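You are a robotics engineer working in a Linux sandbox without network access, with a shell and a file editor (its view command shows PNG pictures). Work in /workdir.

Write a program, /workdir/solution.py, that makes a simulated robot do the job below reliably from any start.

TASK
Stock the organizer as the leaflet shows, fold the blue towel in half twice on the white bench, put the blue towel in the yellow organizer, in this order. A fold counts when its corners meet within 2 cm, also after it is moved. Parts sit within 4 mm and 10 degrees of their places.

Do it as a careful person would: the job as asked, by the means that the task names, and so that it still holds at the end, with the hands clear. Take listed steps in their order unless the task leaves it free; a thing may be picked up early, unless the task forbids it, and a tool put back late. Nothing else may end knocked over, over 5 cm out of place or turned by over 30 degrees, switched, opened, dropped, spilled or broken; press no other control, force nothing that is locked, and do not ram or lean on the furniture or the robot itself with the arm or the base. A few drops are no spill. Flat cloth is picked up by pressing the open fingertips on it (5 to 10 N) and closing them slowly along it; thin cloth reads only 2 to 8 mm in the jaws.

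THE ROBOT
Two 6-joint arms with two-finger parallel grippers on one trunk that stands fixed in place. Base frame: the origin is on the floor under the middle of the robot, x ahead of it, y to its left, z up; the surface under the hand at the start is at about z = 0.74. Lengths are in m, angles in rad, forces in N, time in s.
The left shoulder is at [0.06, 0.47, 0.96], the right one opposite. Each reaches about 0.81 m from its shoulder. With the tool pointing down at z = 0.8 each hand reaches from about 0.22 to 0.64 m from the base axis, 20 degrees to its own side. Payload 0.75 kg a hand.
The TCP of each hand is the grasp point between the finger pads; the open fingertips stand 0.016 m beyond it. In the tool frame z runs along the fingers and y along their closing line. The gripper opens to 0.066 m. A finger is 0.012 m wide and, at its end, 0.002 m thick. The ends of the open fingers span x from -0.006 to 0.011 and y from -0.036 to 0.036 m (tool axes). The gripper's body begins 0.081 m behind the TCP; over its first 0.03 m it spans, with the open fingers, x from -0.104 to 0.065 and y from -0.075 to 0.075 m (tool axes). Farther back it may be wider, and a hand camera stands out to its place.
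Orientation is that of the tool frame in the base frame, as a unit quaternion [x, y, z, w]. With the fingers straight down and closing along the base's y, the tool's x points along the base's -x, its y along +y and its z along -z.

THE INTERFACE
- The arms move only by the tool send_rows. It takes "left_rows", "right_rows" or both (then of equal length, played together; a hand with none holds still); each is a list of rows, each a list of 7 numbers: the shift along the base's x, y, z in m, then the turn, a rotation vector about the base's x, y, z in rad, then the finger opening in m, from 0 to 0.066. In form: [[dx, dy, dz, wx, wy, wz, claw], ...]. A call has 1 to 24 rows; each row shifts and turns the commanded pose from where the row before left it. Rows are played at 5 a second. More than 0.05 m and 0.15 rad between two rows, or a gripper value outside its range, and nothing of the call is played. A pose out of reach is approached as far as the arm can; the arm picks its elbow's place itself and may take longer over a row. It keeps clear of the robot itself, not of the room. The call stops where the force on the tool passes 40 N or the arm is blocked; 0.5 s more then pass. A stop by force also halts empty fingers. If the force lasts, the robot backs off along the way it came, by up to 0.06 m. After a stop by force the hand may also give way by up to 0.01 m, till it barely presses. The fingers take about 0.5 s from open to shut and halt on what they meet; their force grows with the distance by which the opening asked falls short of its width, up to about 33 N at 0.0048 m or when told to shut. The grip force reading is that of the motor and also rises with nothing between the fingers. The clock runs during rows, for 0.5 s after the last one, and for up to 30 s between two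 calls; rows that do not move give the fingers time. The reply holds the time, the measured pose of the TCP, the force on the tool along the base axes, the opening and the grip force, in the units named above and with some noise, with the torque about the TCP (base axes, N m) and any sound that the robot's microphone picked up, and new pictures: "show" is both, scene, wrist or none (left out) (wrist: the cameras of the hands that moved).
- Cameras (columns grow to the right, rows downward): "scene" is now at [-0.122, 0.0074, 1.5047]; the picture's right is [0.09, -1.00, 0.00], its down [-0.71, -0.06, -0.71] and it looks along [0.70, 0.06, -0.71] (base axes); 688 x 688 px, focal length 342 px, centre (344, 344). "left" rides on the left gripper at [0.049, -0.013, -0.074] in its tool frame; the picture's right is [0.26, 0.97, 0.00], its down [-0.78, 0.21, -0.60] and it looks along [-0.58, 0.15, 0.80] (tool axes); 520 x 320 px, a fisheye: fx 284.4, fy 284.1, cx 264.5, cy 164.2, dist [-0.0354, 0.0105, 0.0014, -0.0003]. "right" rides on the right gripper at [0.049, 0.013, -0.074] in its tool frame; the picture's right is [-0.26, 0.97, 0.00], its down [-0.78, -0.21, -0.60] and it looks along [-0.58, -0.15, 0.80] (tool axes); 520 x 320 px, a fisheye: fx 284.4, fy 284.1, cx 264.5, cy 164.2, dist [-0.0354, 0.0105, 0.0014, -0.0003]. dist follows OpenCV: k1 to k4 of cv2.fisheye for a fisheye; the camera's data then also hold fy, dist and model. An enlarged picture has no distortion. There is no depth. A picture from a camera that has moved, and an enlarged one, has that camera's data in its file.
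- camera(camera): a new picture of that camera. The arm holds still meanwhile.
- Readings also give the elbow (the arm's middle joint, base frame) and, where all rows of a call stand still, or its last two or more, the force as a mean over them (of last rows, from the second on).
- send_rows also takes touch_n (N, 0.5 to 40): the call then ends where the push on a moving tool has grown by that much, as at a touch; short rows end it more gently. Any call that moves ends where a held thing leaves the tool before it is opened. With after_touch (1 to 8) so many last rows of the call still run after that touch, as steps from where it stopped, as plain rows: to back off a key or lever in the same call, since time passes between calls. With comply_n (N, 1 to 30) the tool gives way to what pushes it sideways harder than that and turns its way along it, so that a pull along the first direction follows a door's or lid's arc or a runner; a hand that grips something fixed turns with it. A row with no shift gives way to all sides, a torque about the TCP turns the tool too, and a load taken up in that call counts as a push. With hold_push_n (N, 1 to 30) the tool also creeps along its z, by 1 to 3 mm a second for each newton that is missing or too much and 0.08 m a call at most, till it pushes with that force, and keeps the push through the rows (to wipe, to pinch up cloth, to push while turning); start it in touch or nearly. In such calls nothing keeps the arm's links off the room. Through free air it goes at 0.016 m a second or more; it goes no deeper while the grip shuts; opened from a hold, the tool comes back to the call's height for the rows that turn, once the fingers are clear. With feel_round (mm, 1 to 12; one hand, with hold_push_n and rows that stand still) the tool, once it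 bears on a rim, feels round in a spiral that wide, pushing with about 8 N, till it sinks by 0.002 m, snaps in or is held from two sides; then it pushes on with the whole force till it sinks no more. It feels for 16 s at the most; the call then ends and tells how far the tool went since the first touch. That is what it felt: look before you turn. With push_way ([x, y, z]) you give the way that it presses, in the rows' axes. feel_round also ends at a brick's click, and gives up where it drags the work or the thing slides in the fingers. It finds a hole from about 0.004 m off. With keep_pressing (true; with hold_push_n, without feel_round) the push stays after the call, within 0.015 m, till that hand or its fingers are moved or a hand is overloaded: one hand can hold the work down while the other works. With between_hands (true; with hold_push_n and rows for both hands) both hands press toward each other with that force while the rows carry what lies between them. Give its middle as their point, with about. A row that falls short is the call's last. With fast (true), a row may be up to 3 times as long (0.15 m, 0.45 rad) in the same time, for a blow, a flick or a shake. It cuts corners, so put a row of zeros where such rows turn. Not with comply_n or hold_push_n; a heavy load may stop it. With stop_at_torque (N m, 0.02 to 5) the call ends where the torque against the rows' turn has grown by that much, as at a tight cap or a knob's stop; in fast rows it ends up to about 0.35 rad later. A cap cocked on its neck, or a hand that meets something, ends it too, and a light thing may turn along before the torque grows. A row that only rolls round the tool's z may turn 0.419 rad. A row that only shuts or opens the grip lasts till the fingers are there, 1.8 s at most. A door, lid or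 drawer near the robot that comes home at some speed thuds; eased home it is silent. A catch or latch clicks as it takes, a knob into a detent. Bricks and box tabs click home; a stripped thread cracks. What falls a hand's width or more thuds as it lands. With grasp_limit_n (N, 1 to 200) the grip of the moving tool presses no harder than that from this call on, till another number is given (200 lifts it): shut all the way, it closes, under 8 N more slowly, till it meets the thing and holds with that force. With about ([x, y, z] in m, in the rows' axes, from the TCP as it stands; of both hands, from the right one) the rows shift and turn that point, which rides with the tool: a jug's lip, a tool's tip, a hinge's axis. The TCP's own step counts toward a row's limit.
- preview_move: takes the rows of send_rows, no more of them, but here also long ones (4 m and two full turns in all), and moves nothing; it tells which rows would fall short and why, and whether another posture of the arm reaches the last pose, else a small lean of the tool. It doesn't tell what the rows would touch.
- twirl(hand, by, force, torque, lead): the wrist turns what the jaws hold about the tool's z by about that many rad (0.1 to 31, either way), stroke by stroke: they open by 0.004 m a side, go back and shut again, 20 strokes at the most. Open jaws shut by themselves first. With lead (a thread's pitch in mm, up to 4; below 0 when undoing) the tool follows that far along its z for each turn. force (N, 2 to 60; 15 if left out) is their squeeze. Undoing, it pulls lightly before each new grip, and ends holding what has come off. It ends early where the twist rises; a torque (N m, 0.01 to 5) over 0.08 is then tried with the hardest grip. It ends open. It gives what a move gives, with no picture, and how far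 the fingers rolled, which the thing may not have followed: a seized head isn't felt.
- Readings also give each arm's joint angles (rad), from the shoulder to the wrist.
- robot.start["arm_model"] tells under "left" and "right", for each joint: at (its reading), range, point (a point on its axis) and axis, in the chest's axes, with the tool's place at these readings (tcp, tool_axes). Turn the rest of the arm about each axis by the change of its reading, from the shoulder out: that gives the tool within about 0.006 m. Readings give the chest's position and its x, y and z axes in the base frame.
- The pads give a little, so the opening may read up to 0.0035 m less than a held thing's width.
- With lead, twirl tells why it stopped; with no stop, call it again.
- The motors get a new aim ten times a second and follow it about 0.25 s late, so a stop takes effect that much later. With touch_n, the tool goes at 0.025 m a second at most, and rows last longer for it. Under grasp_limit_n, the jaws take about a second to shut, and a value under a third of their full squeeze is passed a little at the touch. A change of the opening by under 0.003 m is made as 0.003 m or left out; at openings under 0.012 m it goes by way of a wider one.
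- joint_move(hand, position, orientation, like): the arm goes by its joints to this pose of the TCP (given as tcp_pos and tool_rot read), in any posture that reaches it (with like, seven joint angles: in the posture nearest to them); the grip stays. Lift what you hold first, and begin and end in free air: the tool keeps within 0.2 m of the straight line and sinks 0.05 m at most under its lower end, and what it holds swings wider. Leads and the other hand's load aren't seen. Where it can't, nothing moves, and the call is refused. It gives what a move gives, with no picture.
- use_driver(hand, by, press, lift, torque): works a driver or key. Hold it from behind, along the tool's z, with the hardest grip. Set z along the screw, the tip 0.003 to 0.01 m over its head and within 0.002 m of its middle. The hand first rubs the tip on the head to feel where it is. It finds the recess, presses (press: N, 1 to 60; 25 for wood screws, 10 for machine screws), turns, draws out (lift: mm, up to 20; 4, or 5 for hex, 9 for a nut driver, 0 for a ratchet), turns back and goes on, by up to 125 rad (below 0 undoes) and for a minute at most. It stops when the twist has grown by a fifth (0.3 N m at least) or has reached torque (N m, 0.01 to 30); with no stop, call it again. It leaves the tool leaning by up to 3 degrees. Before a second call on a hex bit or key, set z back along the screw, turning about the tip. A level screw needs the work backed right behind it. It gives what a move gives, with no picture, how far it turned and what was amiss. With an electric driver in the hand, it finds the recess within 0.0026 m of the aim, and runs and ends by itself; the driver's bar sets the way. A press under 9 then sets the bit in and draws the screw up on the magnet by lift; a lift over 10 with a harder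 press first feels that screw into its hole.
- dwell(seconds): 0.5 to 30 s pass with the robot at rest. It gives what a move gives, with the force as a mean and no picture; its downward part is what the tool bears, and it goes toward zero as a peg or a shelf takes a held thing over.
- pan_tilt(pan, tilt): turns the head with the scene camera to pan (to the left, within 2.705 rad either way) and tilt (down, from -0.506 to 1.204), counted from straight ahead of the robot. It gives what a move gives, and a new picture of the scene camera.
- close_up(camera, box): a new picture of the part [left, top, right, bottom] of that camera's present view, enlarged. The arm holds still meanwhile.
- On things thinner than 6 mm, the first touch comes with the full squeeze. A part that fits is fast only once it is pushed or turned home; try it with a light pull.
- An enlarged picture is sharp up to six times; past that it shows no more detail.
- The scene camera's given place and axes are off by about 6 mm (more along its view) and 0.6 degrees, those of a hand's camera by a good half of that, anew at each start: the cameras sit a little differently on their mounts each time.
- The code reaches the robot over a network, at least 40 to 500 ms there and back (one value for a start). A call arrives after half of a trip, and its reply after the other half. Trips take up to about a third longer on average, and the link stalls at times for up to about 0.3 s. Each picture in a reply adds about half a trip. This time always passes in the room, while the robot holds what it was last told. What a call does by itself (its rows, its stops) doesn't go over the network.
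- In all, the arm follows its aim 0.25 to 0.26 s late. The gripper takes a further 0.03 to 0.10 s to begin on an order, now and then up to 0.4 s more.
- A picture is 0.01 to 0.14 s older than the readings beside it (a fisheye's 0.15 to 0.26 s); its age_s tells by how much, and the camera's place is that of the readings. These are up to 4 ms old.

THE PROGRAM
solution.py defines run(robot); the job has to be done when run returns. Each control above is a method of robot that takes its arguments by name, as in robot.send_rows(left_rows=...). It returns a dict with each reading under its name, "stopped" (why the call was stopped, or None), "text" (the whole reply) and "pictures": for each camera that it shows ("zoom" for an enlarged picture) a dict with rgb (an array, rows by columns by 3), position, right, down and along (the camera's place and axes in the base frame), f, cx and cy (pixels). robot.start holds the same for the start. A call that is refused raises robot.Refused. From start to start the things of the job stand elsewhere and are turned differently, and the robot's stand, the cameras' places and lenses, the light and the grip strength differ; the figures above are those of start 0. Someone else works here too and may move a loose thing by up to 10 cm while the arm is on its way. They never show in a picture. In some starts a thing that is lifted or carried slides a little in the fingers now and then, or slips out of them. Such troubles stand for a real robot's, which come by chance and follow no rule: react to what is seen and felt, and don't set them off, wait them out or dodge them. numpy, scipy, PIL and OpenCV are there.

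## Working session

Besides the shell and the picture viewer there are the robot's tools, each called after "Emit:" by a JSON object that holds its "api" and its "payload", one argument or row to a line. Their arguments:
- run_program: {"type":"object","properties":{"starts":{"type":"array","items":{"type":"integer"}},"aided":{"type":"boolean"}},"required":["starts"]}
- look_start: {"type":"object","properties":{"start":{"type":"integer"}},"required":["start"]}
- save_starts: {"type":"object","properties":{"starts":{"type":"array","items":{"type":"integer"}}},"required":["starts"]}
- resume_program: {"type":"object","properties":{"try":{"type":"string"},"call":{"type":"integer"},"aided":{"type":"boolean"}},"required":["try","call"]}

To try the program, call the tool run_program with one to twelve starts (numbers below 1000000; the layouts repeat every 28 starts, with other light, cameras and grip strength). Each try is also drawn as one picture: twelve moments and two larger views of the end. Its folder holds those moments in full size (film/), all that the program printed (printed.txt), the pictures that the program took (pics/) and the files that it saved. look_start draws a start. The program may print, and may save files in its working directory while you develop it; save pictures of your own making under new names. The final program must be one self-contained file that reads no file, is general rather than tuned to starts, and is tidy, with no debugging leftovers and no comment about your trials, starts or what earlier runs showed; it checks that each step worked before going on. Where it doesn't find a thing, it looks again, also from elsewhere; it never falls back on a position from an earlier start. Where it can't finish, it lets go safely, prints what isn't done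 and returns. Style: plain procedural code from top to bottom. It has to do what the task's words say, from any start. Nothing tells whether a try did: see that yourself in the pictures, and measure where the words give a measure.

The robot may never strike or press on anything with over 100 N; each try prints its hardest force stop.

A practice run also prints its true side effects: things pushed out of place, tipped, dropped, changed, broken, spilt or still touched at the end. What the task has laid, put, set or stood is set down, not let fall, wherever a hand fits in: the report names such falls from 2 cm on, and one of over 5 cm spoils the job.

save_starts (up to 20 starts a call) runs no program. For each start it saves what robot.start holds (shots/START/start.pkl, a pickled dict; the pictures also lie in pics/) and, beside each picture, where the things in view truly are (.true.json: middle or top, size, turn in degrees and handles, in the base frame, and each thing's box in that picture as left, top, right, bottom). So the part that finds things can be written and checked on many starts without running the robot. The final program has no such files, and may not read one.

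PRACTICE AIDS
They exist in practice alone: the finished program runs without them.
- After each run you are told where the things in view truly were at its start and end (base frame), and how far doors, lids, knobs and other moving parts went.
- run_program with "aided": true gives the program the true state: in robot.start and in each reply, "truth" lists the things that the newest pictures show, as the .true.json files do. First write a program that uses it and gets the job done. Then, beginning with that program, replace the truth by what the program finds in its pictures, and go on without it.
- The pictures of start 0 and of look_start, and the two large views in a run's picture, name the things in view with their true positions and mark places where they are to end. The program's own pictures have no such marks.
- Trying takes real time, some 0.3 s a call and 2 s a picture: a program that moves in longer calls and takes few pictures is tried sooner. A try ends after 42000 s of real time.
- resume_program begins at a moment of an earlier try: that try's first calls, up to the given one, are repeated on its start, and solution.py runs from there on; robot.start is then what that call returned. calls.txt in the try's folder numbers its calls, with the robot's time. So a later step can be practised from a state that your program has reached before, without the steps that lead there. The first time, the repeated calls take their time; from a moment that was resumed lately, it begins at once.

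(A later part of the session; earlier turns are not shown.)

View /workdir/runs/129_start2013/film.png

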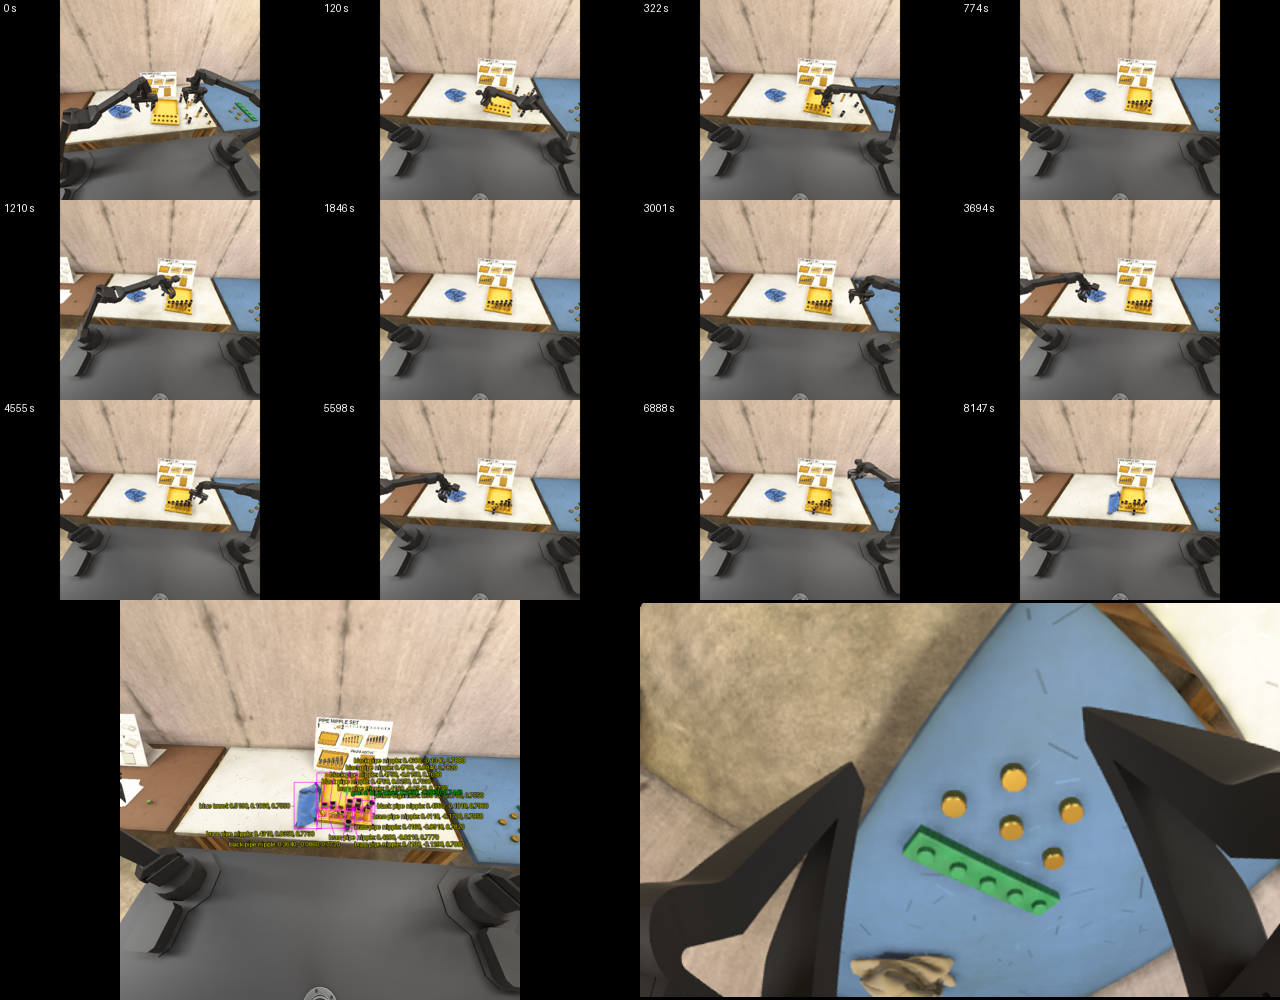

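View /workdir/runs/129_start2022/film.png

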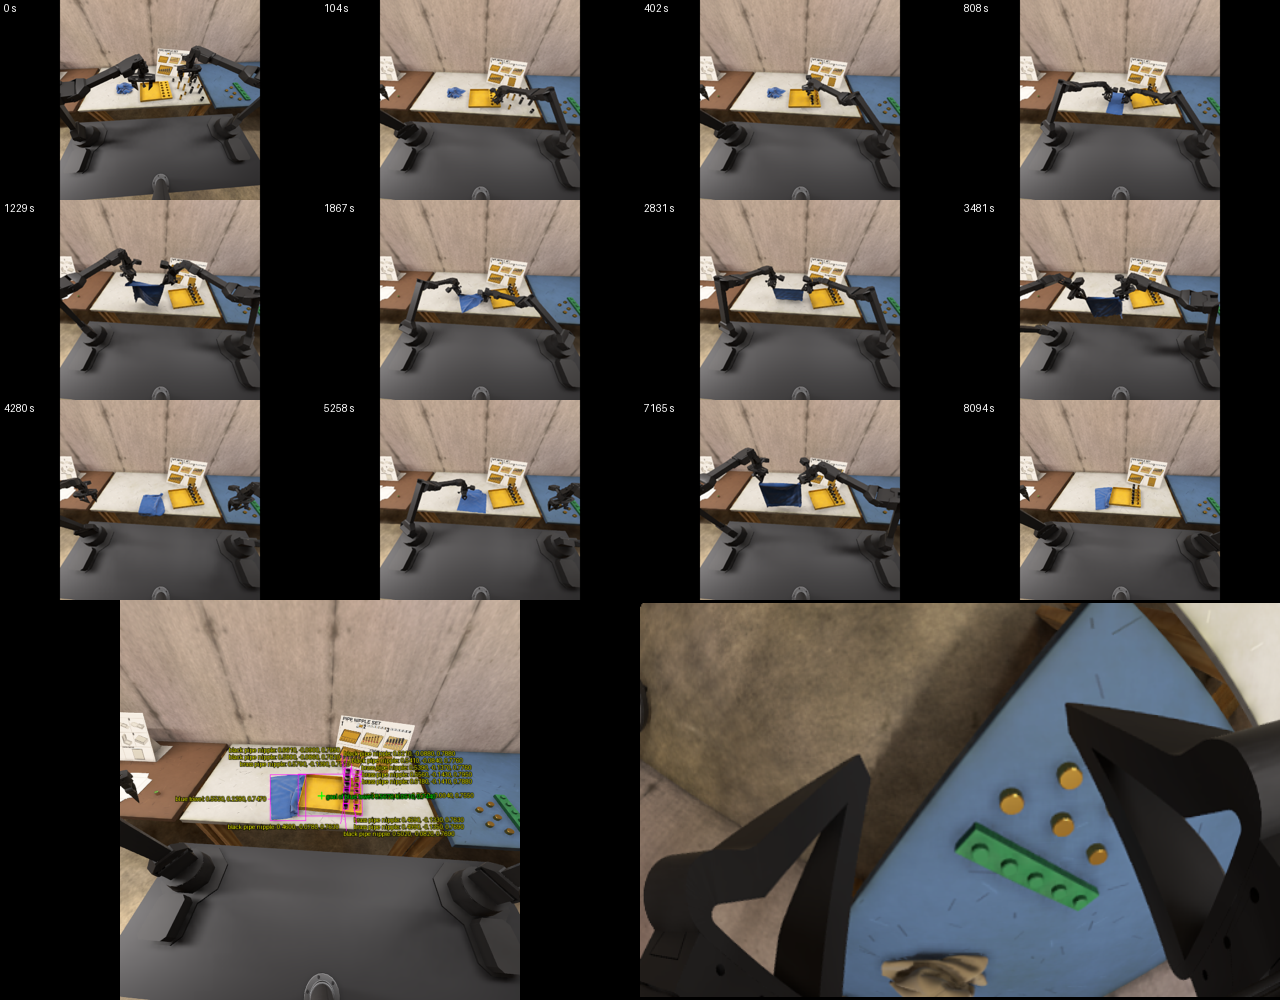

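```bash
cd /workdir; cat dev/p5_towel.py | sed -n 1,330p
```

```text
# ---------------------------------------------------------------- seeing the towel

CLOTH = BENCH + 0.002
SHORT, LONG = 0.297, 0.333
# Where the towel is, where grips on it have failed, toward which heading its corners lie while it is folded, whether it has
# yet been lifted, which ways it was dragged, and how many pulls and other tries have been made since one last helped.
TOWEL = {'middle': np.array([0.5, 0.3]), 'missed': [], 'loose': None, 'fresh': True, 'drags': [], 'pulls': 0, 'tries': 0}


def is_blue(rgb):
    colour = cv2.GaussianBlur(rgb.astype(np.float32), (0, 0), 0.7)
    return (colour[..., 2] > 1.25 * colour[..., 0] + 4) & (colour[..., 2] > 1.05 * colour[..., 1])


def area_of(outline):
    return cross(outline, np.roll(outline, -1, 0)).sum() / 2


def centre_of(outline):
    ahead = np.roll(outline, -1, 0)
    return cross(outline, ahead) @ (outline + ahead) / (6 * area_of(outline))


def towel_outline(camera):
    """The outline of the towel on the bench, counterclockwise in steps of 2 mm."""
    grid = level_grid((0.55, 0.2), 0.68, 0.001, CLOTH)[260:-300]
    blue = is_blue(sample(camera, grid)) & (grid[..., :2] @ TOP['inward'][1] > TOP['edges'][1])
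    blue = cv2.morphologyEx(blue.astype(np.uint8), cv2.MORPH_CLOSE, np.ones((3, 3)))
    contours = cv2.findContours(blue, cv2.RETR_EXTERNAL, cv2.CHAIN_APPROX_NONE)[0]
    contour = max(contours, key=cv2.contourArea, default=None)
    if contour is None or cv2.contourArea(contour) < 4000:
        return None
    points = grid[contour[:, 0, 1], contour[:, 0, 0], :2]
    points = (np.roll(points, 1, 0) + points + np.roll(points, -1, 0)) / 3
    if area_of(points) < 0:
        points = points[::-1]
    along = np.r_[0, np.cumsum(norm(np.diff(points, axis=0)))]
    return np.column_stack([np.interp(np.arange(0, along[-1], 0.002), along, points[:, k]) for k in (0, 1)])


def outline_corners(outline):
    """The points of the outline that can be taken between the fingers, with how much each is like a true corner."""
    ahead, behind = np.roll(outline, -14, 0) - outline, np.roll(outline, 14, 0) - outline
    angles = np.arctan2(cross(ahead, behind), (ahead * behind).sum(1)) % (2 * np.pi)
    found = []
    for index in np.argsort(angles):
        if angles[index] > 2.45:
            break
        if any(norm(outline[index] - other['point']) < 0.04 for other in found):
            continue
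        straight = []
        for way in (1, -1):
            side = outline[(index + way * np.arange(2, 160)) % len(outline)]
            lengths = [n for n in range(8, 158, 6) if np.abs(cross(side[:n] - side[0], unit(side[n] - side[0]))).max() < 0.004]
            straight.append(0.002 * max(lengths, default=4))
        square = np.exp(-((angles[index] - np.pi / 2) / 0.6) ** 2)
        found.append({'point': outline[index], 'inward': unit(unit(ahead[index]) + unit(behind[index])),
                      'angle': angles[index], 'straight': straight,
                      'quality': square * (0.4 + 0.3 * sum(min(length / 0.15, 1) for length in straight))})
    return found


def edge_length(pair):
    return norm(pair['left']['point'] - pair['right']['point'])


def frame_of(pair):
    """The ways along the edge between two corners, from right to left, and away from the robot."""
    along = unit(pair['left']['point'] - pair['right']['point'])
    return along, np.array([along[1], -along[0]])


def box_of(outline):
    """The smallest box round an outline: its middle, its long and short side and the long one's heading."""
    middle, (a, b), angle = cv2.minAreaRect(outline.astype(np.float32))
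    return np.array(middle), max(a, b), min(a, b), np.radians(angle) + np.pi / 2 * (b > a)


def fit_sides(outline):
    """Where the outline's four sides meet, counterclockwise from near right, how much of each corner is missing, and how crooked the sides are."""
    middle, _, _, angle = box_of(outline)
    turn = rot_z(wrap(4 * angle) / 4)[:2, :2]
    local = (outline - middle) @ turn
    room, lines, crooked = np.abs(local).max(0) - np.abs(local), [], 0
    for axis, sign in ((0, -1), (1, -1), (0, 1), (1, 1)):
        points = local[(sign * local[:, axis] > 0) & (room[:, axis] < 0.06) & (room[:, 1 - axis] > 0.035)]
        if len(points) < 20:
            return None, np.full(4, np.inf), np.inf
        slope, offset = np.polyfit(points[:, 1 - axis], points[:, axis], 1)
        crooked = max(crooked, np.abs(points[:, axis] - slope * points[:, 1 - axis] - offset).max())
        lines.append(np.r_[np.roll([1, -slope], axis), -offset])
    meets = np.cross(lines, np.roll(lines, -1, 0))
    corners = middle + meets[:, :2] / meets[:, 2:] @ turn.T
    return corners, cKDTree(outline).query(corners)[0], crooked


def side_lengths(corners):
    """The lengths of the near, right, far and left side."""
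    return norm(corners - np.roll(corners, 1, 0))


def look_at_towel(robot):
    """The towel's outline in the scene camera's view."""
    stand_aside(robot)
    middle = at(TOWEL['middle'], CLOTH)
    for half in (0.25, 0.36, 0.6, 0.3):
        camera = scene_zoom(robot, middle, half)
        outline = towel_outline(camera)
        if outline is not None:
            middle = at(centre_of(outline), CLOTH)
            pixels = project(camera, np.column_stack([outline, np.full(len(outline), CLOTH)]))
            if pixels.min() > 4 and (pixels.max(0) < np.subtract(camera['rgb'].shape[1::-1], 5)).all():
                TOWEL['middle'] = middle[:2]
                TOWEL['camera'] = camera  #dev
                learn_offset(outline)  #dev
                return outline
    raise GiveUp('the towel is not to be seen')


def corner_in(camera, corner, within=0.025):
    """Where a camera shows this corner, or None."""
    grid = level_grid(corner['point'], within + 0.007, 0.0005, CLOTH)
    blue = cv2.morphologyEx(is_blue(sample(camera, grid)).astype(np.uint8), cv2.MORPH_OPEN, np.ones((3, 3)))
    shifts = grid[blue > 0, :2] - corner['point']
    if len(shifts) < 200:
        return None
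    depth = shifts @ corner['inward'] + 0.3 * np.abs(cross(shifts, corner['inward']))
    shift = shifts[depth < depth.min() + 0.001].mean(0)
    return corner['point'] + shift if norm(shift) < within else None


def edge_in(camera, point, front, level=CLOTH):
    """How far beyond a point a camera shows the towel's edge that faces this heading. Or None."""
    steps = np.stack(np.meshgrid(np.arange(0.025, -0.025, -0.0005), np.arange(-0.025, 0.025, 0.001)), -1)
    blue = is_blue(sample(camera, on_organizer(steps, level, np.r_[point, front])))
    rows = blue.any(1) & ~blue[:, 0]
    return np.percentile(steps[0, np.argmax(blue[rows], 1), 0], 70) if rows.sum() > 15 else None


def stack_spread(camera, corner, inward, level):
    """How far apart a camera shows the layers at a corner of the folded towel, along its two sides:
    from the steps in the outline, and from the dark lines that edges draw on the layers under them."""
    steps = np.stack(np.meshgrid(*[np.arange(-0.03, 0.07, 0.0005)] * 2, indexing='ij'), -1)
    patch = sample(camera, on_organizer(steps, level, np.r_[corner, inward - np.pi / 4]))
    balanced = patch * (WHITE['scene'].mean() / WHITE['scene']) ** 0.8
    blue = cv2.morphologyEx(is_blue(balanced).astype(np.uint8), cv2.MORPH_CLOSE, np.ones((5, 5)))
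    if blue.mean() < 0.1:
        return np.full(2, np.inf)
    rim = max(cv2.findContours(blue, cv2.RETR_EXTERNAL, cv2.CHAIN_APPROX_NONE)[0], key=cv2.contourArea)[:, 0, ::-1].astype(float)
    rim = sum(np.roll(rim if area_of(rim) > 0 else rim[::-1], shift, 0) for shift in (-1, 0, 1)) / 3
    ahead, behind = unit(np.roll(rim, -7, 0) - rim), unit(np.roll(rim, 7, 0) - rim)
    found = rim[(cross(ahead, behind) > 0) & ((ahead * behind).sum(1) > -0.77) & (rim.max(1) < 190)]
    if not len(found):
        return np.full(2, np.inf)
    grey, inmost = cv2.GaussianBlur(patch.sum(2).astype(np.float32), (0, 0), 0.8), found.max(0)
    for axis, shape in enumerate(((1, 9), (9, 1))):
        dark = cv2.blur(cv2.morphologyEx(grey, cv2.MORPH_BLACKHAT, np.ones(shape)) / grey.clip(1), shape)
        dark = np.moveaxis((dark > 0.08) & (blue > 0), axis, 0)[min(int(found[:, axis].max()) + 16, 190):][:50]
        inmost[1 - axis] = max(inmost[1 - axis], np.median((dark * np.arange(len(blue))).max(1)))
    return 0.0005 * (inmost - found.min(0))


def spread_at(robot, corners, k, level=CLOTH):
    """How far apart the layers lie at one of the four corners, along the side that follows it and the one before it."""
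    inward = bearing(unit(corners[[(k + 1) % 4, k - 1]] - corners[k]).sum(0))
    camera = scene_zoom(robot, at(corners[k] + 0.028 * heading(inward), level), 0.075)
    dump(camera, 'stack'); log('   stack', k, stack_spread(camera, corners[k], inward, level).round(3))
    return stack_spread(camera, corners[k], inward, level)


# ---------------------------------------------------------------- handling cloth

GENTLY = 0.0018    # the opening asked for on several layers, which the full squeeze would press out of the fingers
BODY_RIMS = np.array([np.add(middle, np.multiply(half, (x, y, 1))) for middle, half in BODY for x in (-1, 1)
                      for y in np.linspace(-1, 1, int(half[1] / 0.012) + 1)])


def leaning(hand, point, axes, toward, angles, tip=None):
    """The poses with the fingertips at a point that lean further by these angles toward a heading, and which of them are possible."""
    axes = rot_z(toward) @ rot_y(-angles) @ rot_z(-toward) @ axes
    positions = point - np.einsum('nij,nj->ni', axes, low_tip(axes) if tip is None else tip + 0 * axes[:, 0])
    fine = reaches(hand, positions, axes) & reaches(hand, positions - 0.008 * UP, axes)
    return positions, axes, fine & (sunk(TOP['heights'], BODY_RIMS, positions, axes) < -0.006)


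def reaching(hand, point, yaw, lean=0, pitch=0, toward=None, most=1.2, tip=None):
    """The pose with the fingertips at a point that leans so much, or more or less toward a heading as the reach asks for. Or None."""
    toward = bearing(point - SHOULDER[hand]) if toward is None else toward
    more = np.arange(-max(lean, 0), most, 0.02)
    positions, axes, fine = leaning(hand, point, rot_y(pitch) @ tool(yaw, lean), toward, more, tip)
    best = np.argmin(np.abs(more) + 25 * strain(hand, positions, axes) + 10 * ~fine)
    return (positions[best], axes[best]) if fine.any() else None


def level_tips(hand, point, yaw, lean=0, most=0.8):
    """As reaching, with both fingertips at the same height."""
    outward = heading(yaw) @ (point - SHOULDER[hand])[:2] > 0
    return reaching(hand, point, yaw, lean, 0, yaw if outward else yaw + np.pi, most - lean if outward else min(most, 0.5))


def effort(hand, pose):
    return np.arccos(min(-pose[1][2, 2], 1)) + 15 * strain(hand, *pose)


def rolled(pose, yaw, angle):
    """The pose turned about its fingertips so that the finger to the left of the heading yaw stands higher."""
    axes = rot(angle * at(heading(yaw), 0)) @ pose[1]
    return pose[0] + (pose[1] - axes) @ low_tip(axes), axes


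def tips(hand):
    return point_of(hand, ARM[hand]['tip'])


def holds_cloth(hand):
    return 'tip' in ARM[hand] and ARM[hand]['width'] > max(0.0008, ARM[hand]['grip'] + 0.0002)


def follow_on(robot, paths, **options):
    """Follows the paths to their ends, also where the joints' friction is read as a force or the arms stand in each other's way."""
    count, done = max(map(len, paths.values())), 0
    paths = {hand: [tcp(hand)] + path + path[-1:] * (count - len(path)) for hand, path in paths.items()}
    for _ in range(3):
        reply = follow(robot, {hand: path[done + 1:] for hand, path in paths.items()}, **options)
        if not reply['stopped']:
            if max(norm(path[-1][0] - tcp(hand)[0]) for hand, path in paths.items()) < 0.05:
                break
            part_arms(robot)
        done = min(np.argmin(sum(norm([pose[0] for pose in path] - tcp(hand)[0]) for hand, path in paths.items())), count - 1)
    return reply


def hover(robot, grips, show='wrist'):
    """Brings each hand's open fingertips over the pose of its grip. Returns the hands' cameras."""
    paths = {}
    for hand, grip in grips.items():
        (position, axes), path = grip['pose'], [tcp(hand)]
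        if norm((path[0][0] - position)[:2]) > 0.05:
            path += line(hand, path[-1], (at(position, 0.89) - 0.03 * axes[:, 2] * [1, 1, 0], axes), 0.048)
        paths[hand] = path[1:] + line(hand, path[-1], (position + 0.035 * UP, axes), 0.048)
        ARM[hand]['grip'] = grip['opening']
    if not show:
        return follow_on(robot, paths)
    pictures = follow_on(robot, {hand: path + path[-1:] * 3 for hand, path in paths.items()}, show=show)['pictures']
    return {hand: hand_camera(pictures[hand], hand, ARM[hand]['read'], ARM[hand]['error']) if hand in pictures
            else hand_view(robot, hand) for hand in grips}


def press_down(robot, grips, within=None):
    """Sets the fingertips down from just over their poses, making up for where the joints' friction leaves them."""
    poses = {hand: grip['pose'] for hand, grip in grips.items()}
    follow(robot, {hand: line(hand, tcp(hand), (position + (0.005 if within else 0.01) * UP, axes), 0.02)
                   for hand, (position, axes) in poses.items()})
    for hand, (position, axes) in poses.items() if within else ():
        log('    over', mm(tcp(hand)[0] - position))
        aim(robot, hand, low_tip(axes), position + axes @ low_tip(axes), within)
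        log('    aimed', mm(tcp(hand)[0] + tcp(hand)[1] @ low_tip(axes) - position - axes @ low_tip(axes)))
    depths = {hand: np.interp(norm(tcp(hand)[0] - SHOULDER[hand]), [0.35, 0.55], [0.004, 0.007]) for hand in grips}
    if within:
        follow(robot, {hand: [(at(tcp(hand)[0], position[2] - depths[hand] / 2), tcp(hand)[1])] for hand, (position, _) in poses.items()})
    else:
        follow(robot, {hand: line(hand, tcp(hand), (position - at(0.5 * (tcp(hand)[0] - position), depths[hand]), axes), 0.007)
                       for hand, (position, axes) in poses.items()})
    for hand, grip in grips.items():
        ARM[hand].update(tip=low_tip(grip['pose'][1]), yaw=grip['yaw'], lean=grip.get('lean', 0), pitch=0, inner=grip.get('inner', 0))
    log('    down', *[(mm(tips(hand) - p - a @ low_tip(a)), mm(turn_between(a, tcp(hand)[1]))) for hand, (p, a) in poses.items()])


def bear_down(robot, grips, push):
    """Builds up the push under the fingertips and makes up for how the soft arms bend under it, so that both fingers bear alike."""
    for turns, ahead in enumerate((push, 0, 0, 0, 0)):
        commands, slants = {}, []
        for hand, grip in grips.items():
            position, axes = tcp(hand)
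            outward = at(unit((position - SHOULDER[hand])[:2]), 0)
            slants.append(axes[2, 1] - grip['pose'][1][2, 1])
            turn = 0.002 * ahead * np.cross(UP, outward) + 1.3 * slants[-1] * np.cross(UP, axes[:, 1])
            commands[hand] = [(-0.0008 * share * ahead * outward, rot(share * turn) @ DOWN) for share in (0, 0.3, 0.6, 1, 1)]
        log('    bear', *[(mm(tips(hand) - grip['pose'][0] - grip['pose'][1] @ ARM[hand]['tip']), mm(slant), int(ARM[hand]['force'][2])) for slant, (hand, grip) in zip(slants, grips.items())])
        if turns > 1 and np.abs(slants).max() < 0.004:
            break
        send(robot, commands, {hand: [ARM[hand]['grip']] * 4 for hand in grips}, hold_push_n=push, push_way=[0, 0, -1])


def rub(robot, goals, push, step=0.007):
    """Moves each hand's fingers slowly to an opening while their tips press and drift by a shift."""
    start = {hand: ARM[hand]['grip'] for hand in goals}
    shares = np.linspace(0, 1, int(max(abs(opening - start[hand]) for hand, (opening, _) in goals.items()) / step) + 2)
    for _ in range(3):
        shares = np.r_[shares[0], shares[0], shares, 1]
        reply = send(robot, {hand: [(share * at(drift, 0), DOWN) for share in shares] for hand, (_, drift) in goals.items()},
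                     {hand: start[hand] + (opening - start[hand]) * shares[1:] for hand, (opening, _) in goals.items()},
                     hold_push_n=push, push_way=[0, 0, -1])
        if not reply['stopped']:
            break
        done = min((ARM[hand]['width'] - start[hand]) / (opening - start[hand]) for hand, (opening, _) in goals.items())
        shares = np.unique(np.r_[shares[shares > done], 1])
    for hand, (opening, _) in goals.items():
        ARM[hand]['slack'][1], ARM[hand]['grip'] = 1, opening
    log('    rubbed', *[(mm(tips(hand)), ARM[hand]['width']) for hand in goals])


def raise_tips(robot, hands, height):
    follow_on(robot, {hand: line(hand, tcp(hand), (tcp(hand)[0] + (BENCH + height - tips(hand)[2]) * UP, tcp(hand)[1]), 0.012)
                      for hand in hands})


def leave_cloth(robot, hands):
    """Raises the hands, which open wide once they are off the cloth."""
    level = max(tips(hand)[2] for hand in hands) - BENCH
    if min(ARM[hand]['grip'] for hand in hands) < 0.045:
        raise_tips(robot, hands, level + 0.012)
        send(robot, {hand: [ARM[hand]['read']] * 2 for hand in hands}, {hand: [0.05] for hand in hands})
    raise_tips(robot, hands, level + 0.05)
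    for hand in hands:
        del ARM[hand]['tip']


def let_go(robot, hands, opening=0.03):
    send(robot, {hand: [ARM[hand]['read']] * 3 for hand in hands}, {hand: [0.012, opening] for hand in hands})
    leave_cloth(robot, hands)


def close_on_cloth(robot, grips, push=7, step=0.007, shut=0):
    """Presses the open fingertips down and closes them slowly. Tells whether all of them hold cloth, and else lets go."""
    press_down(robot, grips)
    rub(robot, {hand: (shut, grip['drift']) for hand, grip in grips.items()}, push, step)
    raise_tips(robot, grips, 0.014)
```

```bash
cd /workdir; awk '$2>380 && $2<900' runs/129_start2013/calls.txt | awk '{printf "%s:%s:%s ", $1,$2,substr($4,1,4)} END{print ""}' | cut -c1-5000
```

```text
214:380.3:send 215:381.2:send 216:383.9:send 217:384.9:send 218:386.6:send 219:387.5:send 220:388.5:send 221:389.5:send 222:390.5:send 223:391.6:send 224:392.5:send 225:393.5:send 226:394.4:send 227:395.4:send 228:396.6:send 229:397.5:send 230:399.2:send 231:400.6:send 232:406.0:send 233:407.0:send 234:408.3:send 235:410.7:send 236:412.1:send 237:413.1:send 238:414.1:send 239:415.5:send 240:421.0:send 241:421.9:send 242:424.6:send 243:425.5:send 244:427.3:send 245:428.2:send 246:429.3:send 247:430.3:send 248:431.2:send 249:432.2:send 250:433.6:send 251:434.5:send 252:436.1:send 253:437.5:send 254:442.5:send 255:443.5:send 256:444.8:send 257:446.2:send 258:447.2:send 259:448.3:send 260:449.7:send 261:454.2:send 262:455.2:send 263:458.5:send 264:459.4:send 265:461.2:send 266:462.2:send 267:463.2:send 268:464.1:send 269:465.1:send 270:466.1:send 271:467.0:send 272:468.0:send 273:469.1:send 274:470.1:send 275:471.9:send 276:473.2:send 277:477.3:send 278:478.3:send 279:479.6:send 280:480.9:send 281:482.1:send 282:483.4:send 283:486.7:send 284:487.7:send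 285:490.4:send 286:491.4:send 287:492.9:send 288:493.8:send 289:494.8:send 290:495.7:send 291:496.7:send 292:497.6:send 293:498.6:send 294:499.6:send 295:500.5:send 296:501.5:send 297:502.8:send 298:503.8:send 299:505.3:send 300:506.6:send 301:510.7:send 302:511.7:send 303:513.0:send 304:514.3:send 305:515.3:send 306:516.2:send 307:517.4:send 308:518.3:send 309:519.7:send 310:524.3:send 311:525.3:send 312:528.8:send 313:529.8:send 314:531.4:send 315:532.3:send 316:533.3:send 317:534.2:send 318:535.2:send 319:536.2:send 320:537.1:send 321:538.1:send 322:539.2:send 323:540.2:send 324:541.4:send 325:542.3:send 326:544.0:send 327:544.9:send 328:545.9:send 329:546.9:send 330:547.8:send 331:548.8:send 332:549.7:send 333:550.7:send 334:551.7:send 335:552.6:send 336:553.8:send 337:554.7:send 338:556.4:send 339:557.7:send 340:562.0:send 341:563.0:send 342:564.3:send 343:565.9:send 344:567.1:send 345:568.5:send 346:572.8:send 347:573.8:send 348:576.8:send 349:577.8:send 350:579.5:send 351:580.4:send 352:581.4:send 353:582.4:send 354:583.3:send 355:584.3:send 356:585.2:send 357:586.6:send 358:587.6:send 359:589.2:send 360:590.6:send 361:595.4:send 362:595.7:clos 363:596.1:clos 364:596.5:clos 365:599.2:clos 366:599.6:clos 367:600.0:clos 368:600.5:clos 369:603.2:clos 370:623.0:send 371:624.9:send 372:625.9:send 373:631.8:send 374:633.8:send 375:634.0:clos 376:634.4:clos 377:634.8:clos 378:636.8:clos 379:658.5:send 380:660.5:send 381:661.5:send 382:667.4:send 383:669.4:send 384:669.7:clos 385:670.1:clos 386:670.5:clos 387:673.1:clos 388:682.7:send 389:683.6:send 390:685.0:send 391:686.4:send 392:687.3:send 393:688.3:send 394:689.5:send 395:690.5:send 396:691.9:send 397:696.5:send 398:697.4:send 399:699.3:send 400:700.2:send 401:702.3:send 402:703.3:send 403:704.4:send 404:705.4:send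 405:706.3:send 406:707.3:send 407:708.2:send 408:709.2:send 409:710.2:send 410:711.1:send 411:713.0:send 412:713.9:send 413:714.9:send 414:715.8:send 415:716.8:send 416:717.8:send 417:718.7:send 418:720.1:send 419:721.1:send 420:723.2:send 421:724.2:send 422:725.2:send 423:726.3:send 424:727.4:send 425:728.4:send 426:729.3:send 427:730.3:send 428:731.4:send 429:732.4:send 430:733.4:send 431:734.5:send 432:736.1:send 433:737.5:send 434:741.8:send 435:742.0:clos 436:742.5:clos 437:742.9:clos 438:744.8:clos 439:760.9:send 440:761.8:send 441:762.8:send 442:768.7:send 443:770.0:send 444:770.2:clos 445:770.6:clos 446:771.1:clos 447:773.7:clos 448:792.8:send 449:793.7:send 450:799.5:send 451:799.8:clos 452:800.2:clos 453:800.6:clos 454:803.2:clos 455:806.7:clos 456:807.1:clos 457:807.5:clos 458:809.9:clos 459:829.5:send 460:830.5:send 461:831.8:send 462:833.4:send 463:834.6:send 464:835.9:send 465:837.1:send 466:838.5:send 467:842.5:send 468:842.7:clos 469:843.1:clos 470:843.5:clos 471:846.1:clos 472:864.5:send 473:865.5:send 474:871.0:send 475:871.2:clos 476:871.6:clos 477:872.0:clos 478:874.1:clos 479:878.7:clos 480:879.1:clos 481:879.5:clos 482:881.9:clos 483:889.1:send 484:890.1:send 485:893.6:send 486:894.6:send 487:898.1:send 488:899.1:send 
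```

```bash
cd /workdir; cat dev/p2_see.py
```

```text
# ---------------------------------------------------------------- the things on the bench

FLOOR, BLOCK, WALL = 0.744, 0.764, 0.77      # heights of the organizer
HALF_ORGANIZER = np.array([0.165, 0.128])    # its x runs from the labels to the tray
THREAD = 0.0129                              # the length of a nipple's threaded ends
KINDS = {'brass': {'radius': 0.0106, 'bore': 0.0077, 'row': -0.130, 'hole': 0.01165},
         'black': {'radius': 0.0132, 'bore': 0.0103, 'row': -0.077, 'hole': 0.0143}}

# As the leaflet has it: brass in the front row, then black in the back row, each from 1.5 in at the left to 4 in.
NIPPLES = [dict(KINDS[kind], kind=kind, name=f'{1.5 + size / 2:g} in {kind} nipple', length=0.0254 * (1.5 + size / 2),
                place=np.array([KINDS[kind]['row'], 0.1 - 0.04 * size]), state='lost', middle=None, axis=UP,
                failed=[], not_at=[], moves=0)
           for kind in KINDS for size in range(6)]
HOLES = np.array([nipple['place'] for nipple in NIPPLES])
ORGANIZER, LEAFLET, TOP, WHITE = {}, {}, {}, {}


def on_organizer(local, z, pose=None):
    """Points given in the organizer's axes, for one pose (x, y, yaw) of it or many."""
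    x, y, yaw = np.moveaxis(np.asarray(ORGANIZER['pose'] if pose is None else pose), -1, 0).reshape(
        (3,) + np.shape(pose)[:-1] + (1,) * (np.ndim(local) - 1))
    a, b = np.moveaxis(np.asarray(local), -1, 0)
    return np.stack(np.broadcast_arrays(x + a * np.cos(yaw) - b * np.sin(yaw), y + a * np.sin(yaw) + b * np.cos(yaw), z), -1)


def in_organizer(points):
    return (points[..., :2] - ORGANIZER['pose'][:2]) @ rot_z(ORGANIZER['pose'][2])[:2, :2]


def organizer_gap(points):
    outside = np.abs(in_organizer(points)) - HALF_ORGANIZER
    return norm(np.maximum(outside, 0)) + np.minimum(outside.max(-1), 0)


def organizer_corners(poses=None):
    return on_organizer(HALF_ORGANIZER * [[1, 1], [-1, -1], [1, -1], [-1, 1]], BENCH, poses)[..., :2]


def at_leaflet(points):
    """How far points lie behind the leaflet's lower edge, and how far to the side of its middle."""
    behind, aside = np.moveaxis((points[..., :2] - LEAFLET['pose'][:2]) @ rot_z(LEAFLET['pose'][2])[:2, :2], -1, 0)
    return behind, np.abs(aside)


def leaflet_gap(points):
    behind, aside = at_leaflet(points)
    return np.maximum(-behind, aside - 0.21)


def ground(points):
    """The height of what a thing would rest on at these points."""
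    return np.where(organizer_gap(points) > 0, BENCH, np.where(in_organizer(points)[..., 0] < -0.055, BLOCK, FLOOR))


def seat_of(nipple):
    return on_organizer(nipple['place'], FLOOR + nipple['length'] / 2)


# ---------------------------------------------------------------- reading pictures

def ramp(values, zero, one):
    return np.clip((values - zero) / (one - zero), 0, 1)


def white_of(cameras):
    colours = np.vstack([camera['rgb'][::4, ::4].reshape(-1, 3) for camera in cameras]) + 1.0
    colours = colours[np.ptp(colours, axis=1) < 0.3 * colours.max(1)]
    return np.median(colours[colours.mean(1) > 0.5 * np.percentile(colours.mean(1), 90)], 0).astype(np.float32)


def read_view(camera, source, hidden=None):
    """Adds the picture's colours relative to the bench's, and how pale, yellow, dark and grey each pixel is."""
    colour = cv2.GaussianBlur(camera['rgb'].astype(np.float32), (0, 0), 0.8) / WHITE[source]
    light = colour.mean(2)
    warmth = (colour[..., 0] - colour[..., 2]) / (colour[..., 0] + colour[..., 2] + 0.1)
    yellow = ramp(warmth, 0.14, 0.3)
    dark = ramp(light, 0.38 - 0.03 * yellow, 0.28 - 0.06 * yellow)
    pale = ramp(light, 0.55, 0.68) * (1 - yellow) * ramp(warmth, -0.15, -0.08)
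    classes = np.dstack([pale, yellow * (1 - dark), dark, np.maximum(1 - pale - dark - yellow * (1 - dark), 0)])
    seen = np.ones_like(light) if hidden is None else 1 - hidden.astype(np.float32)
    return dict(camera, colour=np.dstack([colour, seen]), classes=classes * seen[..., None])


# Cross sections of a finger: z, its least and most x, and its least and most y counted from the pad.
FINGER = np.array([(0.016, -0.004, 0.008, 0.0, 0.003), (-0.034, -0.024, 0.022, 0.006, 0.02), (-0.081, -0.026, 0.026, 0.008, 0.028)])


def finger_points(opening, side):
    return np.array([(x, side * (opening / 2 + y), z) for z in np.linspace(0.016, -0.081, 17)
                     for x0, x1, y0, y1 in [[np.interp(-z, -FINGER[:, 0], FINGER[:, k]) for k in range(1, 5)]]
                     for x in np.linspace(x0, x1, 4) for y in (y0, y1)])


def finger_hulls(opening):
    return [points[points[:, 2] > -0.05] for points in (finger_points(opening, side) for side in (-1, 1))]


def hand_look(robot, hand):
    return read_view(hand_view(robot, hand), hand, covered(ARM[hand]['camera'], finger_hulls(ARM[hand]['width']), 2))


def blanked(view, clouds):
    seen = 1 - covered(view, clouds)[..., None]
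    return dict(view, colour=view['colour'] * seen, classes=view['classes'] * seen)


def bench_only(view):
    """The view with the leaflet and what lies beyond the bench faded out, and the organizer's bright faces counting as pale."""
    places = on_level(view['pos'], rays(view, np.stack(np.meshgrid(*map(np.arange, view['rgb'].shape[1::-1])), -1)))
    behind, aside = at_leaflet(places)
    beyond = (bench_margin(places) < -0.003) | ((behind > 0) & (aside < 0.215 + 0.6 * behind))
    bright = view['classes'][..., 1] * ramp(view['colour'][..., 0], 0.8, 0.95) * (organizer_gap(places) < 0.03)
    classes = view['classes'] + bright[..., None] * np.float32([1, -1, 0, 0])
    return dict(view, classes=np.where(beyond[..., None], view['colour'][..., 3:] * np.float32([0.2, 0, 0, 0]), classes))


def scene_look(robot, middle, half):
    return read_view(scene_zoom(robot, at(middle, BENCH + 0.02), half), 'scene')


def climb(score, start, steps, rounds=4):
    """Goes uphill on a function that scores many parameter rows at once, with ever shorter steps."""
    moves = np.array(np.meshgrid(*[[0, -1, 1]] * len(start))).reshape(len(start), -1).T
    best, steps = np.array(start, float), np.array(steps, float)
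    for _ in range(rounds):
        for _ in range(8):
            scores = score(best + moves * steps)
            best = best + moves[np.argmax(scores)] * steps
            if np.argmax(scores) == 0:
                break
        steps = steps / 2
    return best, scores.max()


def edge_strength(view, points, outward):
    """The change in colour across contours, and whether both of their sides are in sight."""
    inside, outside = (sample(view, points + way * outward, view['colour']) for way in (-1, 1))
    return (outside - inside)[..., :3], np.minimum(inside[..., 3], outside[..., 3]) > 0.99


# ---------------------------------------------------------------- finding the bench, the organizer and the leaflet

def find_bench(views):
    """Finds the near, left and right edges of the bench's top, each as a point and the way inward from it."""
    grid = level_grid((0.55, 0.1), 0.9, 0.004)[115:-170]
    pale = np.max([sample(view, grid, view['classes'])[..., 0] for view in views], axis=0) > 0.5
    _, labels, stats, _ = cv2.connectedComponentsWithStats(cv2.morphologyEx(pale.astype(np.uint8), cv2.MORPH_OPEN, np.ones((5, 5))))
    points = grid[np.isin(labels, 1 + np.flatnonzero(stats[1:, 4] > 2000)), :2]
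    yaw = min(np.radians(np.arange(-10, 10.1, 0.25)),
              key=lambda yaw: np.mean(points @ heading(yaw)) - np.percentile(points @ heading(yaw), 0.3))
    TOP['inward'] = np.array([heading(yaw), heading(yaw + np.pi / 2), heading(yaw - np.pi / 2)])
    TOP['edges'] = np.percentile(points @ TOP['inward'].T, 0.1, axis=0)


def bench_margin(points):
    return (points[..., :2] @ TOP['inward'].T - TOP['edges']).min(-1)


def organizer_pattern(local):
    holes = np.min([norm(local - nipple['place']) - nipple['hole'] for nipple in NIPPLES], axis=0)
    outside = (np.abs(local) - HALF_ORGANIZER).max(-1)
    return np.select([holes < 0, outside < 0, outside < 0.024], [-3.0, 1.0, -1.5], 0.0).astype(np.float32)


def organizer_likeness(view, points):
    classes, colour = sample(view, points, view['classes']), sample(view, points, view['colour'])
    return classes[..., 1] * (2 * ramp(colour[..., 0], 0.75, 0.95) - 1) - classes[..., 0]


def fit_holes(view, pose, turn):
    """Lays the holes' rims on their edges in a picture. Returns the organizer's pose and the rims' contrast."""
    ways = heading(np.linspace(0, 2 * np.pi, 24, endpoint=False)).T
    rims = np.vstack([nipple['place'] + nipple['hole'] * ways for nipple in NIPPLES])
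    outward = on_organizer(0.0008 * np.tile(ways, (len(NIPPLES), 1)), 0, (0, 0, pose[2]))

    def poses(rows):
        yaw = pose[2] + rows[:, 2]
        return np.column_stack([pose[:2] + rows[:, :2] + 0.1 * (heading(yaw).T - heading(pose[2])), yaw])

    def score(rows):
        change, seen = edge_strength(view, on_organizer(rims, BLOCK, poses(rows)), outward)
        return (np.clip(change[..., 0], -0.2, 0.7) * seen).sum(1) / max(seen[0].sum(), 24)

    best, contrast = max((climb(score, [x, y, 0], [0.0015, 0.0015, turn], 5) for x in (-0.002, 0.002) for y in (-0.002, 0.002)),
                         key=lambda fit: fit[1])
    return poses(best[None])[0], contrast


def fit_block(views, nipple):
    """Measures the holes' rims from close by. Returns the mouth of the nipple's hole and the organizer's pose, or None."""
    pose, contrast = fit_holes(views[0], ORGANIZER['pose'], 0)
    if contrast < 0.05 or norm(pose - ORGANIZER['pose']) > 0.015:
        return None
    ways = heading(np.linspace(0, 2 * np.pi, 32, endpoint=False)).T
    mouth, empty = on_organizer(nipple['place'], BLOCK, pose), [other for other in NIPPLES if other['state'] != 'seated']
    rims = on_organizer(np.vstack([other['place'] + other['hole'] * ways for other in empty] * len(views)), BLOCK, pose) - mouth
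    outward = on_organizer(np.tile(ways, (len(empty) * len(views), 1)), 0, (0, 0, pose[2]))
    eyes = np.repeat([view['pos'] for view in views], len(rims) // len(views), axis=0)
    usual, across = np.array([0.003, 0.003, 0.002, 0.008, 0.008, 0.01]), np.arange(-0.003, 0.00301, 0.0001)

    def placed(x):
        return mouth + x[:3] + rims @ rot(x[3:]).T

    x = np.zeros(6)
    for _ in range(3):
        strips = np.split(placed(x)[:, None] + across[:, None] * outward[:, None], len(views))
        colour = np.vstack([sample(view, strip, view['colour']) for view, strip in zip(views, strips)])
        rise = colour[:, 8:, 0] - colour[:, :-8, 0]
        clear = (colour[..., 3].min(1) > 0.99) & (rise.max(1) > 0.05)
        if clear.sum() < (40 if len(views) == 1 else 20):
            return None
        weights = np.maximum(rise - 0.6 * rise.max(1, keepdims=True), 1e-9)
        edges = placed(x) + (weights @ across[4:-4] / weights.sum(1))[:, None] * outward
        normals = unit(np.cross(np.cross(UP, outward), edges - eyes))
        fit = least_squares(lambda x: np.r_[((placed(x) - edges) * normals).sum(1)[clear] / 0.0002, x / usual], x,
                            loss='soft_l1', x_scale=usual)
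        x = fit.x
    if np.median(np.abs(fit.fun)) > 1.5:
        return None
    yaw = pose[2] + x[5]
    return mouth + x[:3], np.r_[on_organizer(-nipple['place'], 0, np.r_[mouth[:2] + x[:2], yaw])[:2], yaw]


def find_organizer(view):
    grid = level_grid((0.5, -0.08), 0.56, 0.004, BLOCK)[25:-25]
    likeness, best = organizer_likeness(view, grid), (0, None)
    patch = level_grid((0.002, 0.002), 0.236, 0.004)[..., :2]
    for yaw in np.radians(np.arange(-180, 180, 3)):
        pattern = organizer_pattern(patch @ rot_z(yaw)[:2, :2])
        _, score, _, (column, row) = cv2.minMaxLoc(cv2.matchTemplate(likeness, pattern, cv2.TM_CCORR))
        if score / np.abs(pattern).sum() > best[0]:
            best = score / np.abs(pattern).sum(), np.r_[grid[row, column, :2] - patch[0, 0], yaw]
    if best[0] < 0.3:
        return None
    pose, contrast = fit_holes(view, best[1], 0.012)
    return pose if contrast > 0.15 else best[1]


def find_leaflet(views):
    """Finds the shadow under the leaflet's lower edge."""
    best = (0,)
    for yaw in np.radians(np.arange(-24, 24.1, 0.5)):
        grid = (level_grid((0, 0), 0.45, 0.002)[110:-110] - BENCH * UP) @ rot_z(yaw).T + [0.72, -0.08, BENCH]
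        light = np.max([sample(view, grid, view['colour'])[..., 2] for view in views], axis=0)
        step = np.clip(light[2:] - light[:-2], -0.15, 0.15) * (light[2:] > 0.6) * (light[:-2] > 0.3)
        along = cv2.blur(step, (210, 1), borderType=cv2.BORDER_CONSTANT)
        _, score, _, (column, row) = cv2.minMaxLoc(along - 0.25 * np.maximum(grid[1:-1, :, 0] - 0.7, 0))
        best = max(best, (score, *grid[row, column, :2], yaw))
    if best[0] > 0.05:
        LEAFLET['pose'] = np.array(best[1:])
    return best[0] > 0.05


# ---------------------------------------------------------------- finding nipples

def nipple_outline(nipple, middle, axis, margin=0.0):
    frame = nipple_axes(middle + [0.3, 0.5, 0.7], middle, axis)[0]
    rings = [ring(way * nipple['length'] / 2, nipple['radius'] + margin, range(0, 360, 20)) for way in (-1, 0, 1)]
    return middle + np.vstack(rings) @ frame


def without(view, nipples):
    """The view with these nipples blanked out."""
    return blanked(view, [nipple_outline(nipple, nipple['middle'], nipple['axis'], 0.0012)
                          for nipple in nipples if nipple['state'] != 'lost'])


def nipple_axes(eye, middles, axes):
    """Each nipple's axis toward the end that faces the eye, the way across it to the eye, and the way to its side."""
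    toward = unit(eye - middles)
    facing = (toward * axes).sum(-1, keepdims=True)
    axes = axes * np.where(facing < 0, -1, 1)
    front = unit(toward - np.abs(facing) * axes)
    return np.stack([axes, front, np.cross(axes, front)], -2), np.abs(facing)


def ring(along, radius, degrees):
    return [(along, radius * np.cos(angle), radius * np.sin(angle)) for angle in np.radians(degrees)]


def nipple_pattern(nipple):
    """Points on and round a nipple, how each counts when pale, yellow, dark or grey, and if it is on the end face."""
    half, radius, brass = nipple['length'] / 2, nipple['radius'], nipple['kind'] == 'brass'
    body = (-1, 1, -0.6, -0.6) if brass else (-1, -1, 1, -0.2)
    thread = body if brass else (-0.4, -1, -0.4, 1)
    round_it = (0.7, -0.5, 0, 0.5) if brass else (0.7, 0, -0.5, 0.2)
    parts = [(ring(half, 0.7 * nipple['bore'], range(0, 360, 45)) + ring(half, 0, [0, 0]), (-1, -0.6, 1, -0.6), 1),
             (ring(half, (radius + nipple['bore']) / 2, range(0, 360, 45)), (0, 1, -0.5, 0) if brass else (-1, -1, 1, 0.3), 1),
             (ring(half, radius + 0.002, range(90, 271, 30)), round_it, 1),
             (ring(-half - 0.001, radius + 0.002, range(-60, 61, 20)), round_it, 0)]
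    for along in (0.003 - half, 0.011 - half, half - 0.011, half - 0.004):
        parts.append((ring(along, radius, (-45, 0, 45)), thread, 0))
    for along in np.linspace(0.017 - half, half - 0.017, 4):
        parts.append((ring(along, radius, (-50, 0, 50)), body, 0))
    for along in np.linspace(0.003 - half, half - 0.003, 6):
        parts.append((ring(along, radius + 0.002, (-90, 90)), round_it, 0))
    return [np.array([part[k] if k else point for part in parts for point in part[0]]) for k in range(3)]


def nipple_scores(views, nipple, middles, axes):
    """How well the nipple fits the pictures in each of these poses, from -1 to about 0.8."""
    local, worth, on_end = nipple_pattern(nipple)
    parts, total, weight = np.column_stack([worth[:, 0] <= 0, worth[:, 0] > 0]).astype(float), 0, 0
    for view in views:
        frames, facing = nipple_axes(view['pos'], middles, axes)
        classes = sample(view, middles[:, None] + local @ frames, view['classes'])
        shown = np.where(on_end, ramp(facing, 0.1, 0.5), ramp(facing, 1, 0.85))
        total = total + (shown * (classes * worth).sum(2)) @ parts
        weight = weight + (shown * classes.sum(2)) @ parts
    return total / np.maximum(weight, [25, 12]) @ [0.7, 0.3]


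def nipple_edges(view, nipple, middles, axes):
    """How sharply a nipple's rims, the ends of its threads and its sides show in a picture, for each of these poses."""
    half, radius, front = nipple['length'] / 2, nipple['radius'], range(-60, 61, 10)
    arcs = np.array(ring(half, radius - 0.0004, range(0, 360, 15)) + ring(half, nipple['bore'], range(0, 360, 15))
                    + ring(half - THREAD, radius, front) + ring(THREAD - half, radius, front) + ring(-half, radius - 0.0004, front))
    sides = np.vstack([ring(along, radius, (-80, 80)) for along in np.linspace(0.002 - half, half - 0.004, 14)])
    frames = nipple_axes(view['pos'], middles, axes)[0]
    points = middles[:, None] + np.vstack([arcs, sides]) @ frames
    tangents = np.vstack([np.cross([1, 0, 0], arcs), 0 * sides + [1, 0, 0]]) @ frames
    change, seen = edge_strength(view, points, 0.0005 * unit(np.cross(tangents, points - view['pos'])))
    return (np.sqrt(np.minimum(norm(change), 0.6)) * seen).sum(1) / np.maximum(seen.sum(1), 30)


def resting(nipple, rows):
    """The middles and axes for rows of x, y (standing, also in a hole) or x, y, heading (lying)."""
    if rows.shape[1] == 3:
        return np.column_stack([rows[:, :2], ground(rows) + nipple['radius']]), np.column_stack([heading(rows[:, 2]).T, 0 * rows[:, 2]])
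    feet = np.where(norm(in_organizer(rows)[:, None] - HOLES).min(1) < 0.007, FLOOR, ground(rows))
    return np.column_stack([rows, feet + nipple['length'] / 2]), np.tile(UP, (len(rows), 1))


def row_of(nipple):
    return nipple['middle'][:2] if nipple['axis'][2] > 0.7 else np.r_[nipple['middle'][:2], bearing(nipple['axis'])]


def rest_at(nipple, row):
    middles, axes = resting(nipple, row[None])
    nipple.update(state='loose', middle=middles[0], axis=axes[0])


def fit_resting(views, nipple, row, step=0.002):
    return climb(lambda rows: nipple_scores(views, nipple, *resting(nipple, rows)), row, [step, step, 0.08][:len(row)], 3)


def likelihood(views, nipple, rows):
    """The score of resting places, less what speaks against them."""
    missed = sum(norm(rows[:, :2] - place) < 0.025 for place in nipple['not_at'])
    return nipple_scores(views, nipple, *resting(nipple, rows)) - 0.12 * missed


def sharpness(views, nipple, row):
    """How sharply the nipple's edges show near a resting place, in the view that shows them best."""
    return max(climb(lambda rows: nipple_edges(view, nipple, *resting(nipple, rows)), row, [0.001, 0.001, 0.03][:len(row)], 2)[1]
               for view in views)


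def best_place(views, nipple, lying):
    """Where on the bench or in the tray the nipple fits the pictures best: a row for resting, and its score."""
    grid = level_grid((0.55, -0.15), 0.54, 0.004)[45:-45]
    grid[..., 2] = ground(grid)
    body = np.array((-1, 1, -0.3, -0.3) if nipple['kind'] == 'brass' else (-1, -1, 0.7, 0.7), np.float32)
    bore = np.array((-1, -0.3, 1, -0.3), np.float32)
    probes = [(nipple['radius'], body)] if lying else [(nipple['length'], bore), (0.6 * nipple['length'], body), (0.01, body)]
    votes = sum(sample(view, grid + height * UP, view['classes']) @ worth for view in views for height, worth in probes)
    votes = cv2.GaussianBlur(votes, (0, 0), 1) - cv2.blur(votes, (11, 11))
    peaks = (votes == cv2.dilate(votes, np.ones((3, 3)))) & (bench_margin(grid) > 0)
    peaks &= np.minimum(*(norm(grid - shoulder) for shoulder in SHOULDER.values())) < 0.8
    places = np.vstack([grid[peaks][np.argsort(-votes[peaks])[:70]], on_organizer(HOLES, 0)])[:, None, :2]
    if lying:
        places = places @ np.eye(2, 3) + [(*share * nipple['length'] * heading(angle), angle)
                                          for share in np.arange(-0.45, 0.46, 0.15) for angle in np.arange(0, np.pi, 0.2)]
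    else:
        places = places + level_grid((0.002, 0.002), 0.004, 0.004)[..., :2].reshape(-1, 2)
    rough = likelihood(views, nipple, np.vstack(places)).reshape(places.shape[:2])
    best = (places[0, 0], 0)
    for k in np.argsort(-rough.max(1))[:30]:
        if rough[k].max() > best[1] - 0.12:
            row = fit_resting(views, nipple, places[k, np.argmax(rough[k])])[0]
            score = likelihood(views, nipple, row[None])[0]
            if score > max(best[1], 0.33):
                best = max(best, (row, score + min(sharpness(views, nipple, row) - 0.6, 0)), key=lambda fit: fit[1])
    return best


def find_nipples(views, postures):
    """Looks for the lost nipples, taking the best fit first and blanking it out for the others."""
    views, fits = [without(view, NIPPLES) for view in views], {}
    while True:
        lost = [nipple for nipple in NIPPLES if nipple['state'] == 'lost']
        for nipple in lost:
            row, score = fits.get(nipple['name'], (None, 1))
            if row is None or likelihood(views, nipple, row[None])[0] < max(score - 0.05, 0.55):
                fits[nipple['name']] = max((best_place(views, nipple, posture == 'lying') for posture in postures),
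                                           key=lambda fit: fit[1])
        nipple = max(lost, key=lambda nipple: fits[nipple['name']][1], default=None)
        if nipple is None or fits[nipple['name']][1] < 0.33:
            return
        rest_at(nipple, fits[nipple['name']][0])
        for view in views:
            view.update(without(view, [nipple]))


def fit_closely(view, nipple):
    """Fits a resting nipple in a hand's picture. Returns its row and a score, which is over 1 if it is really there."""
    def score(rows):
        poses = resting(nipple, rows)
        return nipple_scores([view], nipple, *poses) + 2 * nipple_edges(view, nipple, *poses)

    row = fit_resting([view], nipple, row_of(nipple))[0]
    return climb(score, row, [0.001, 0.001, 0.03][:len(row)], 4)
```

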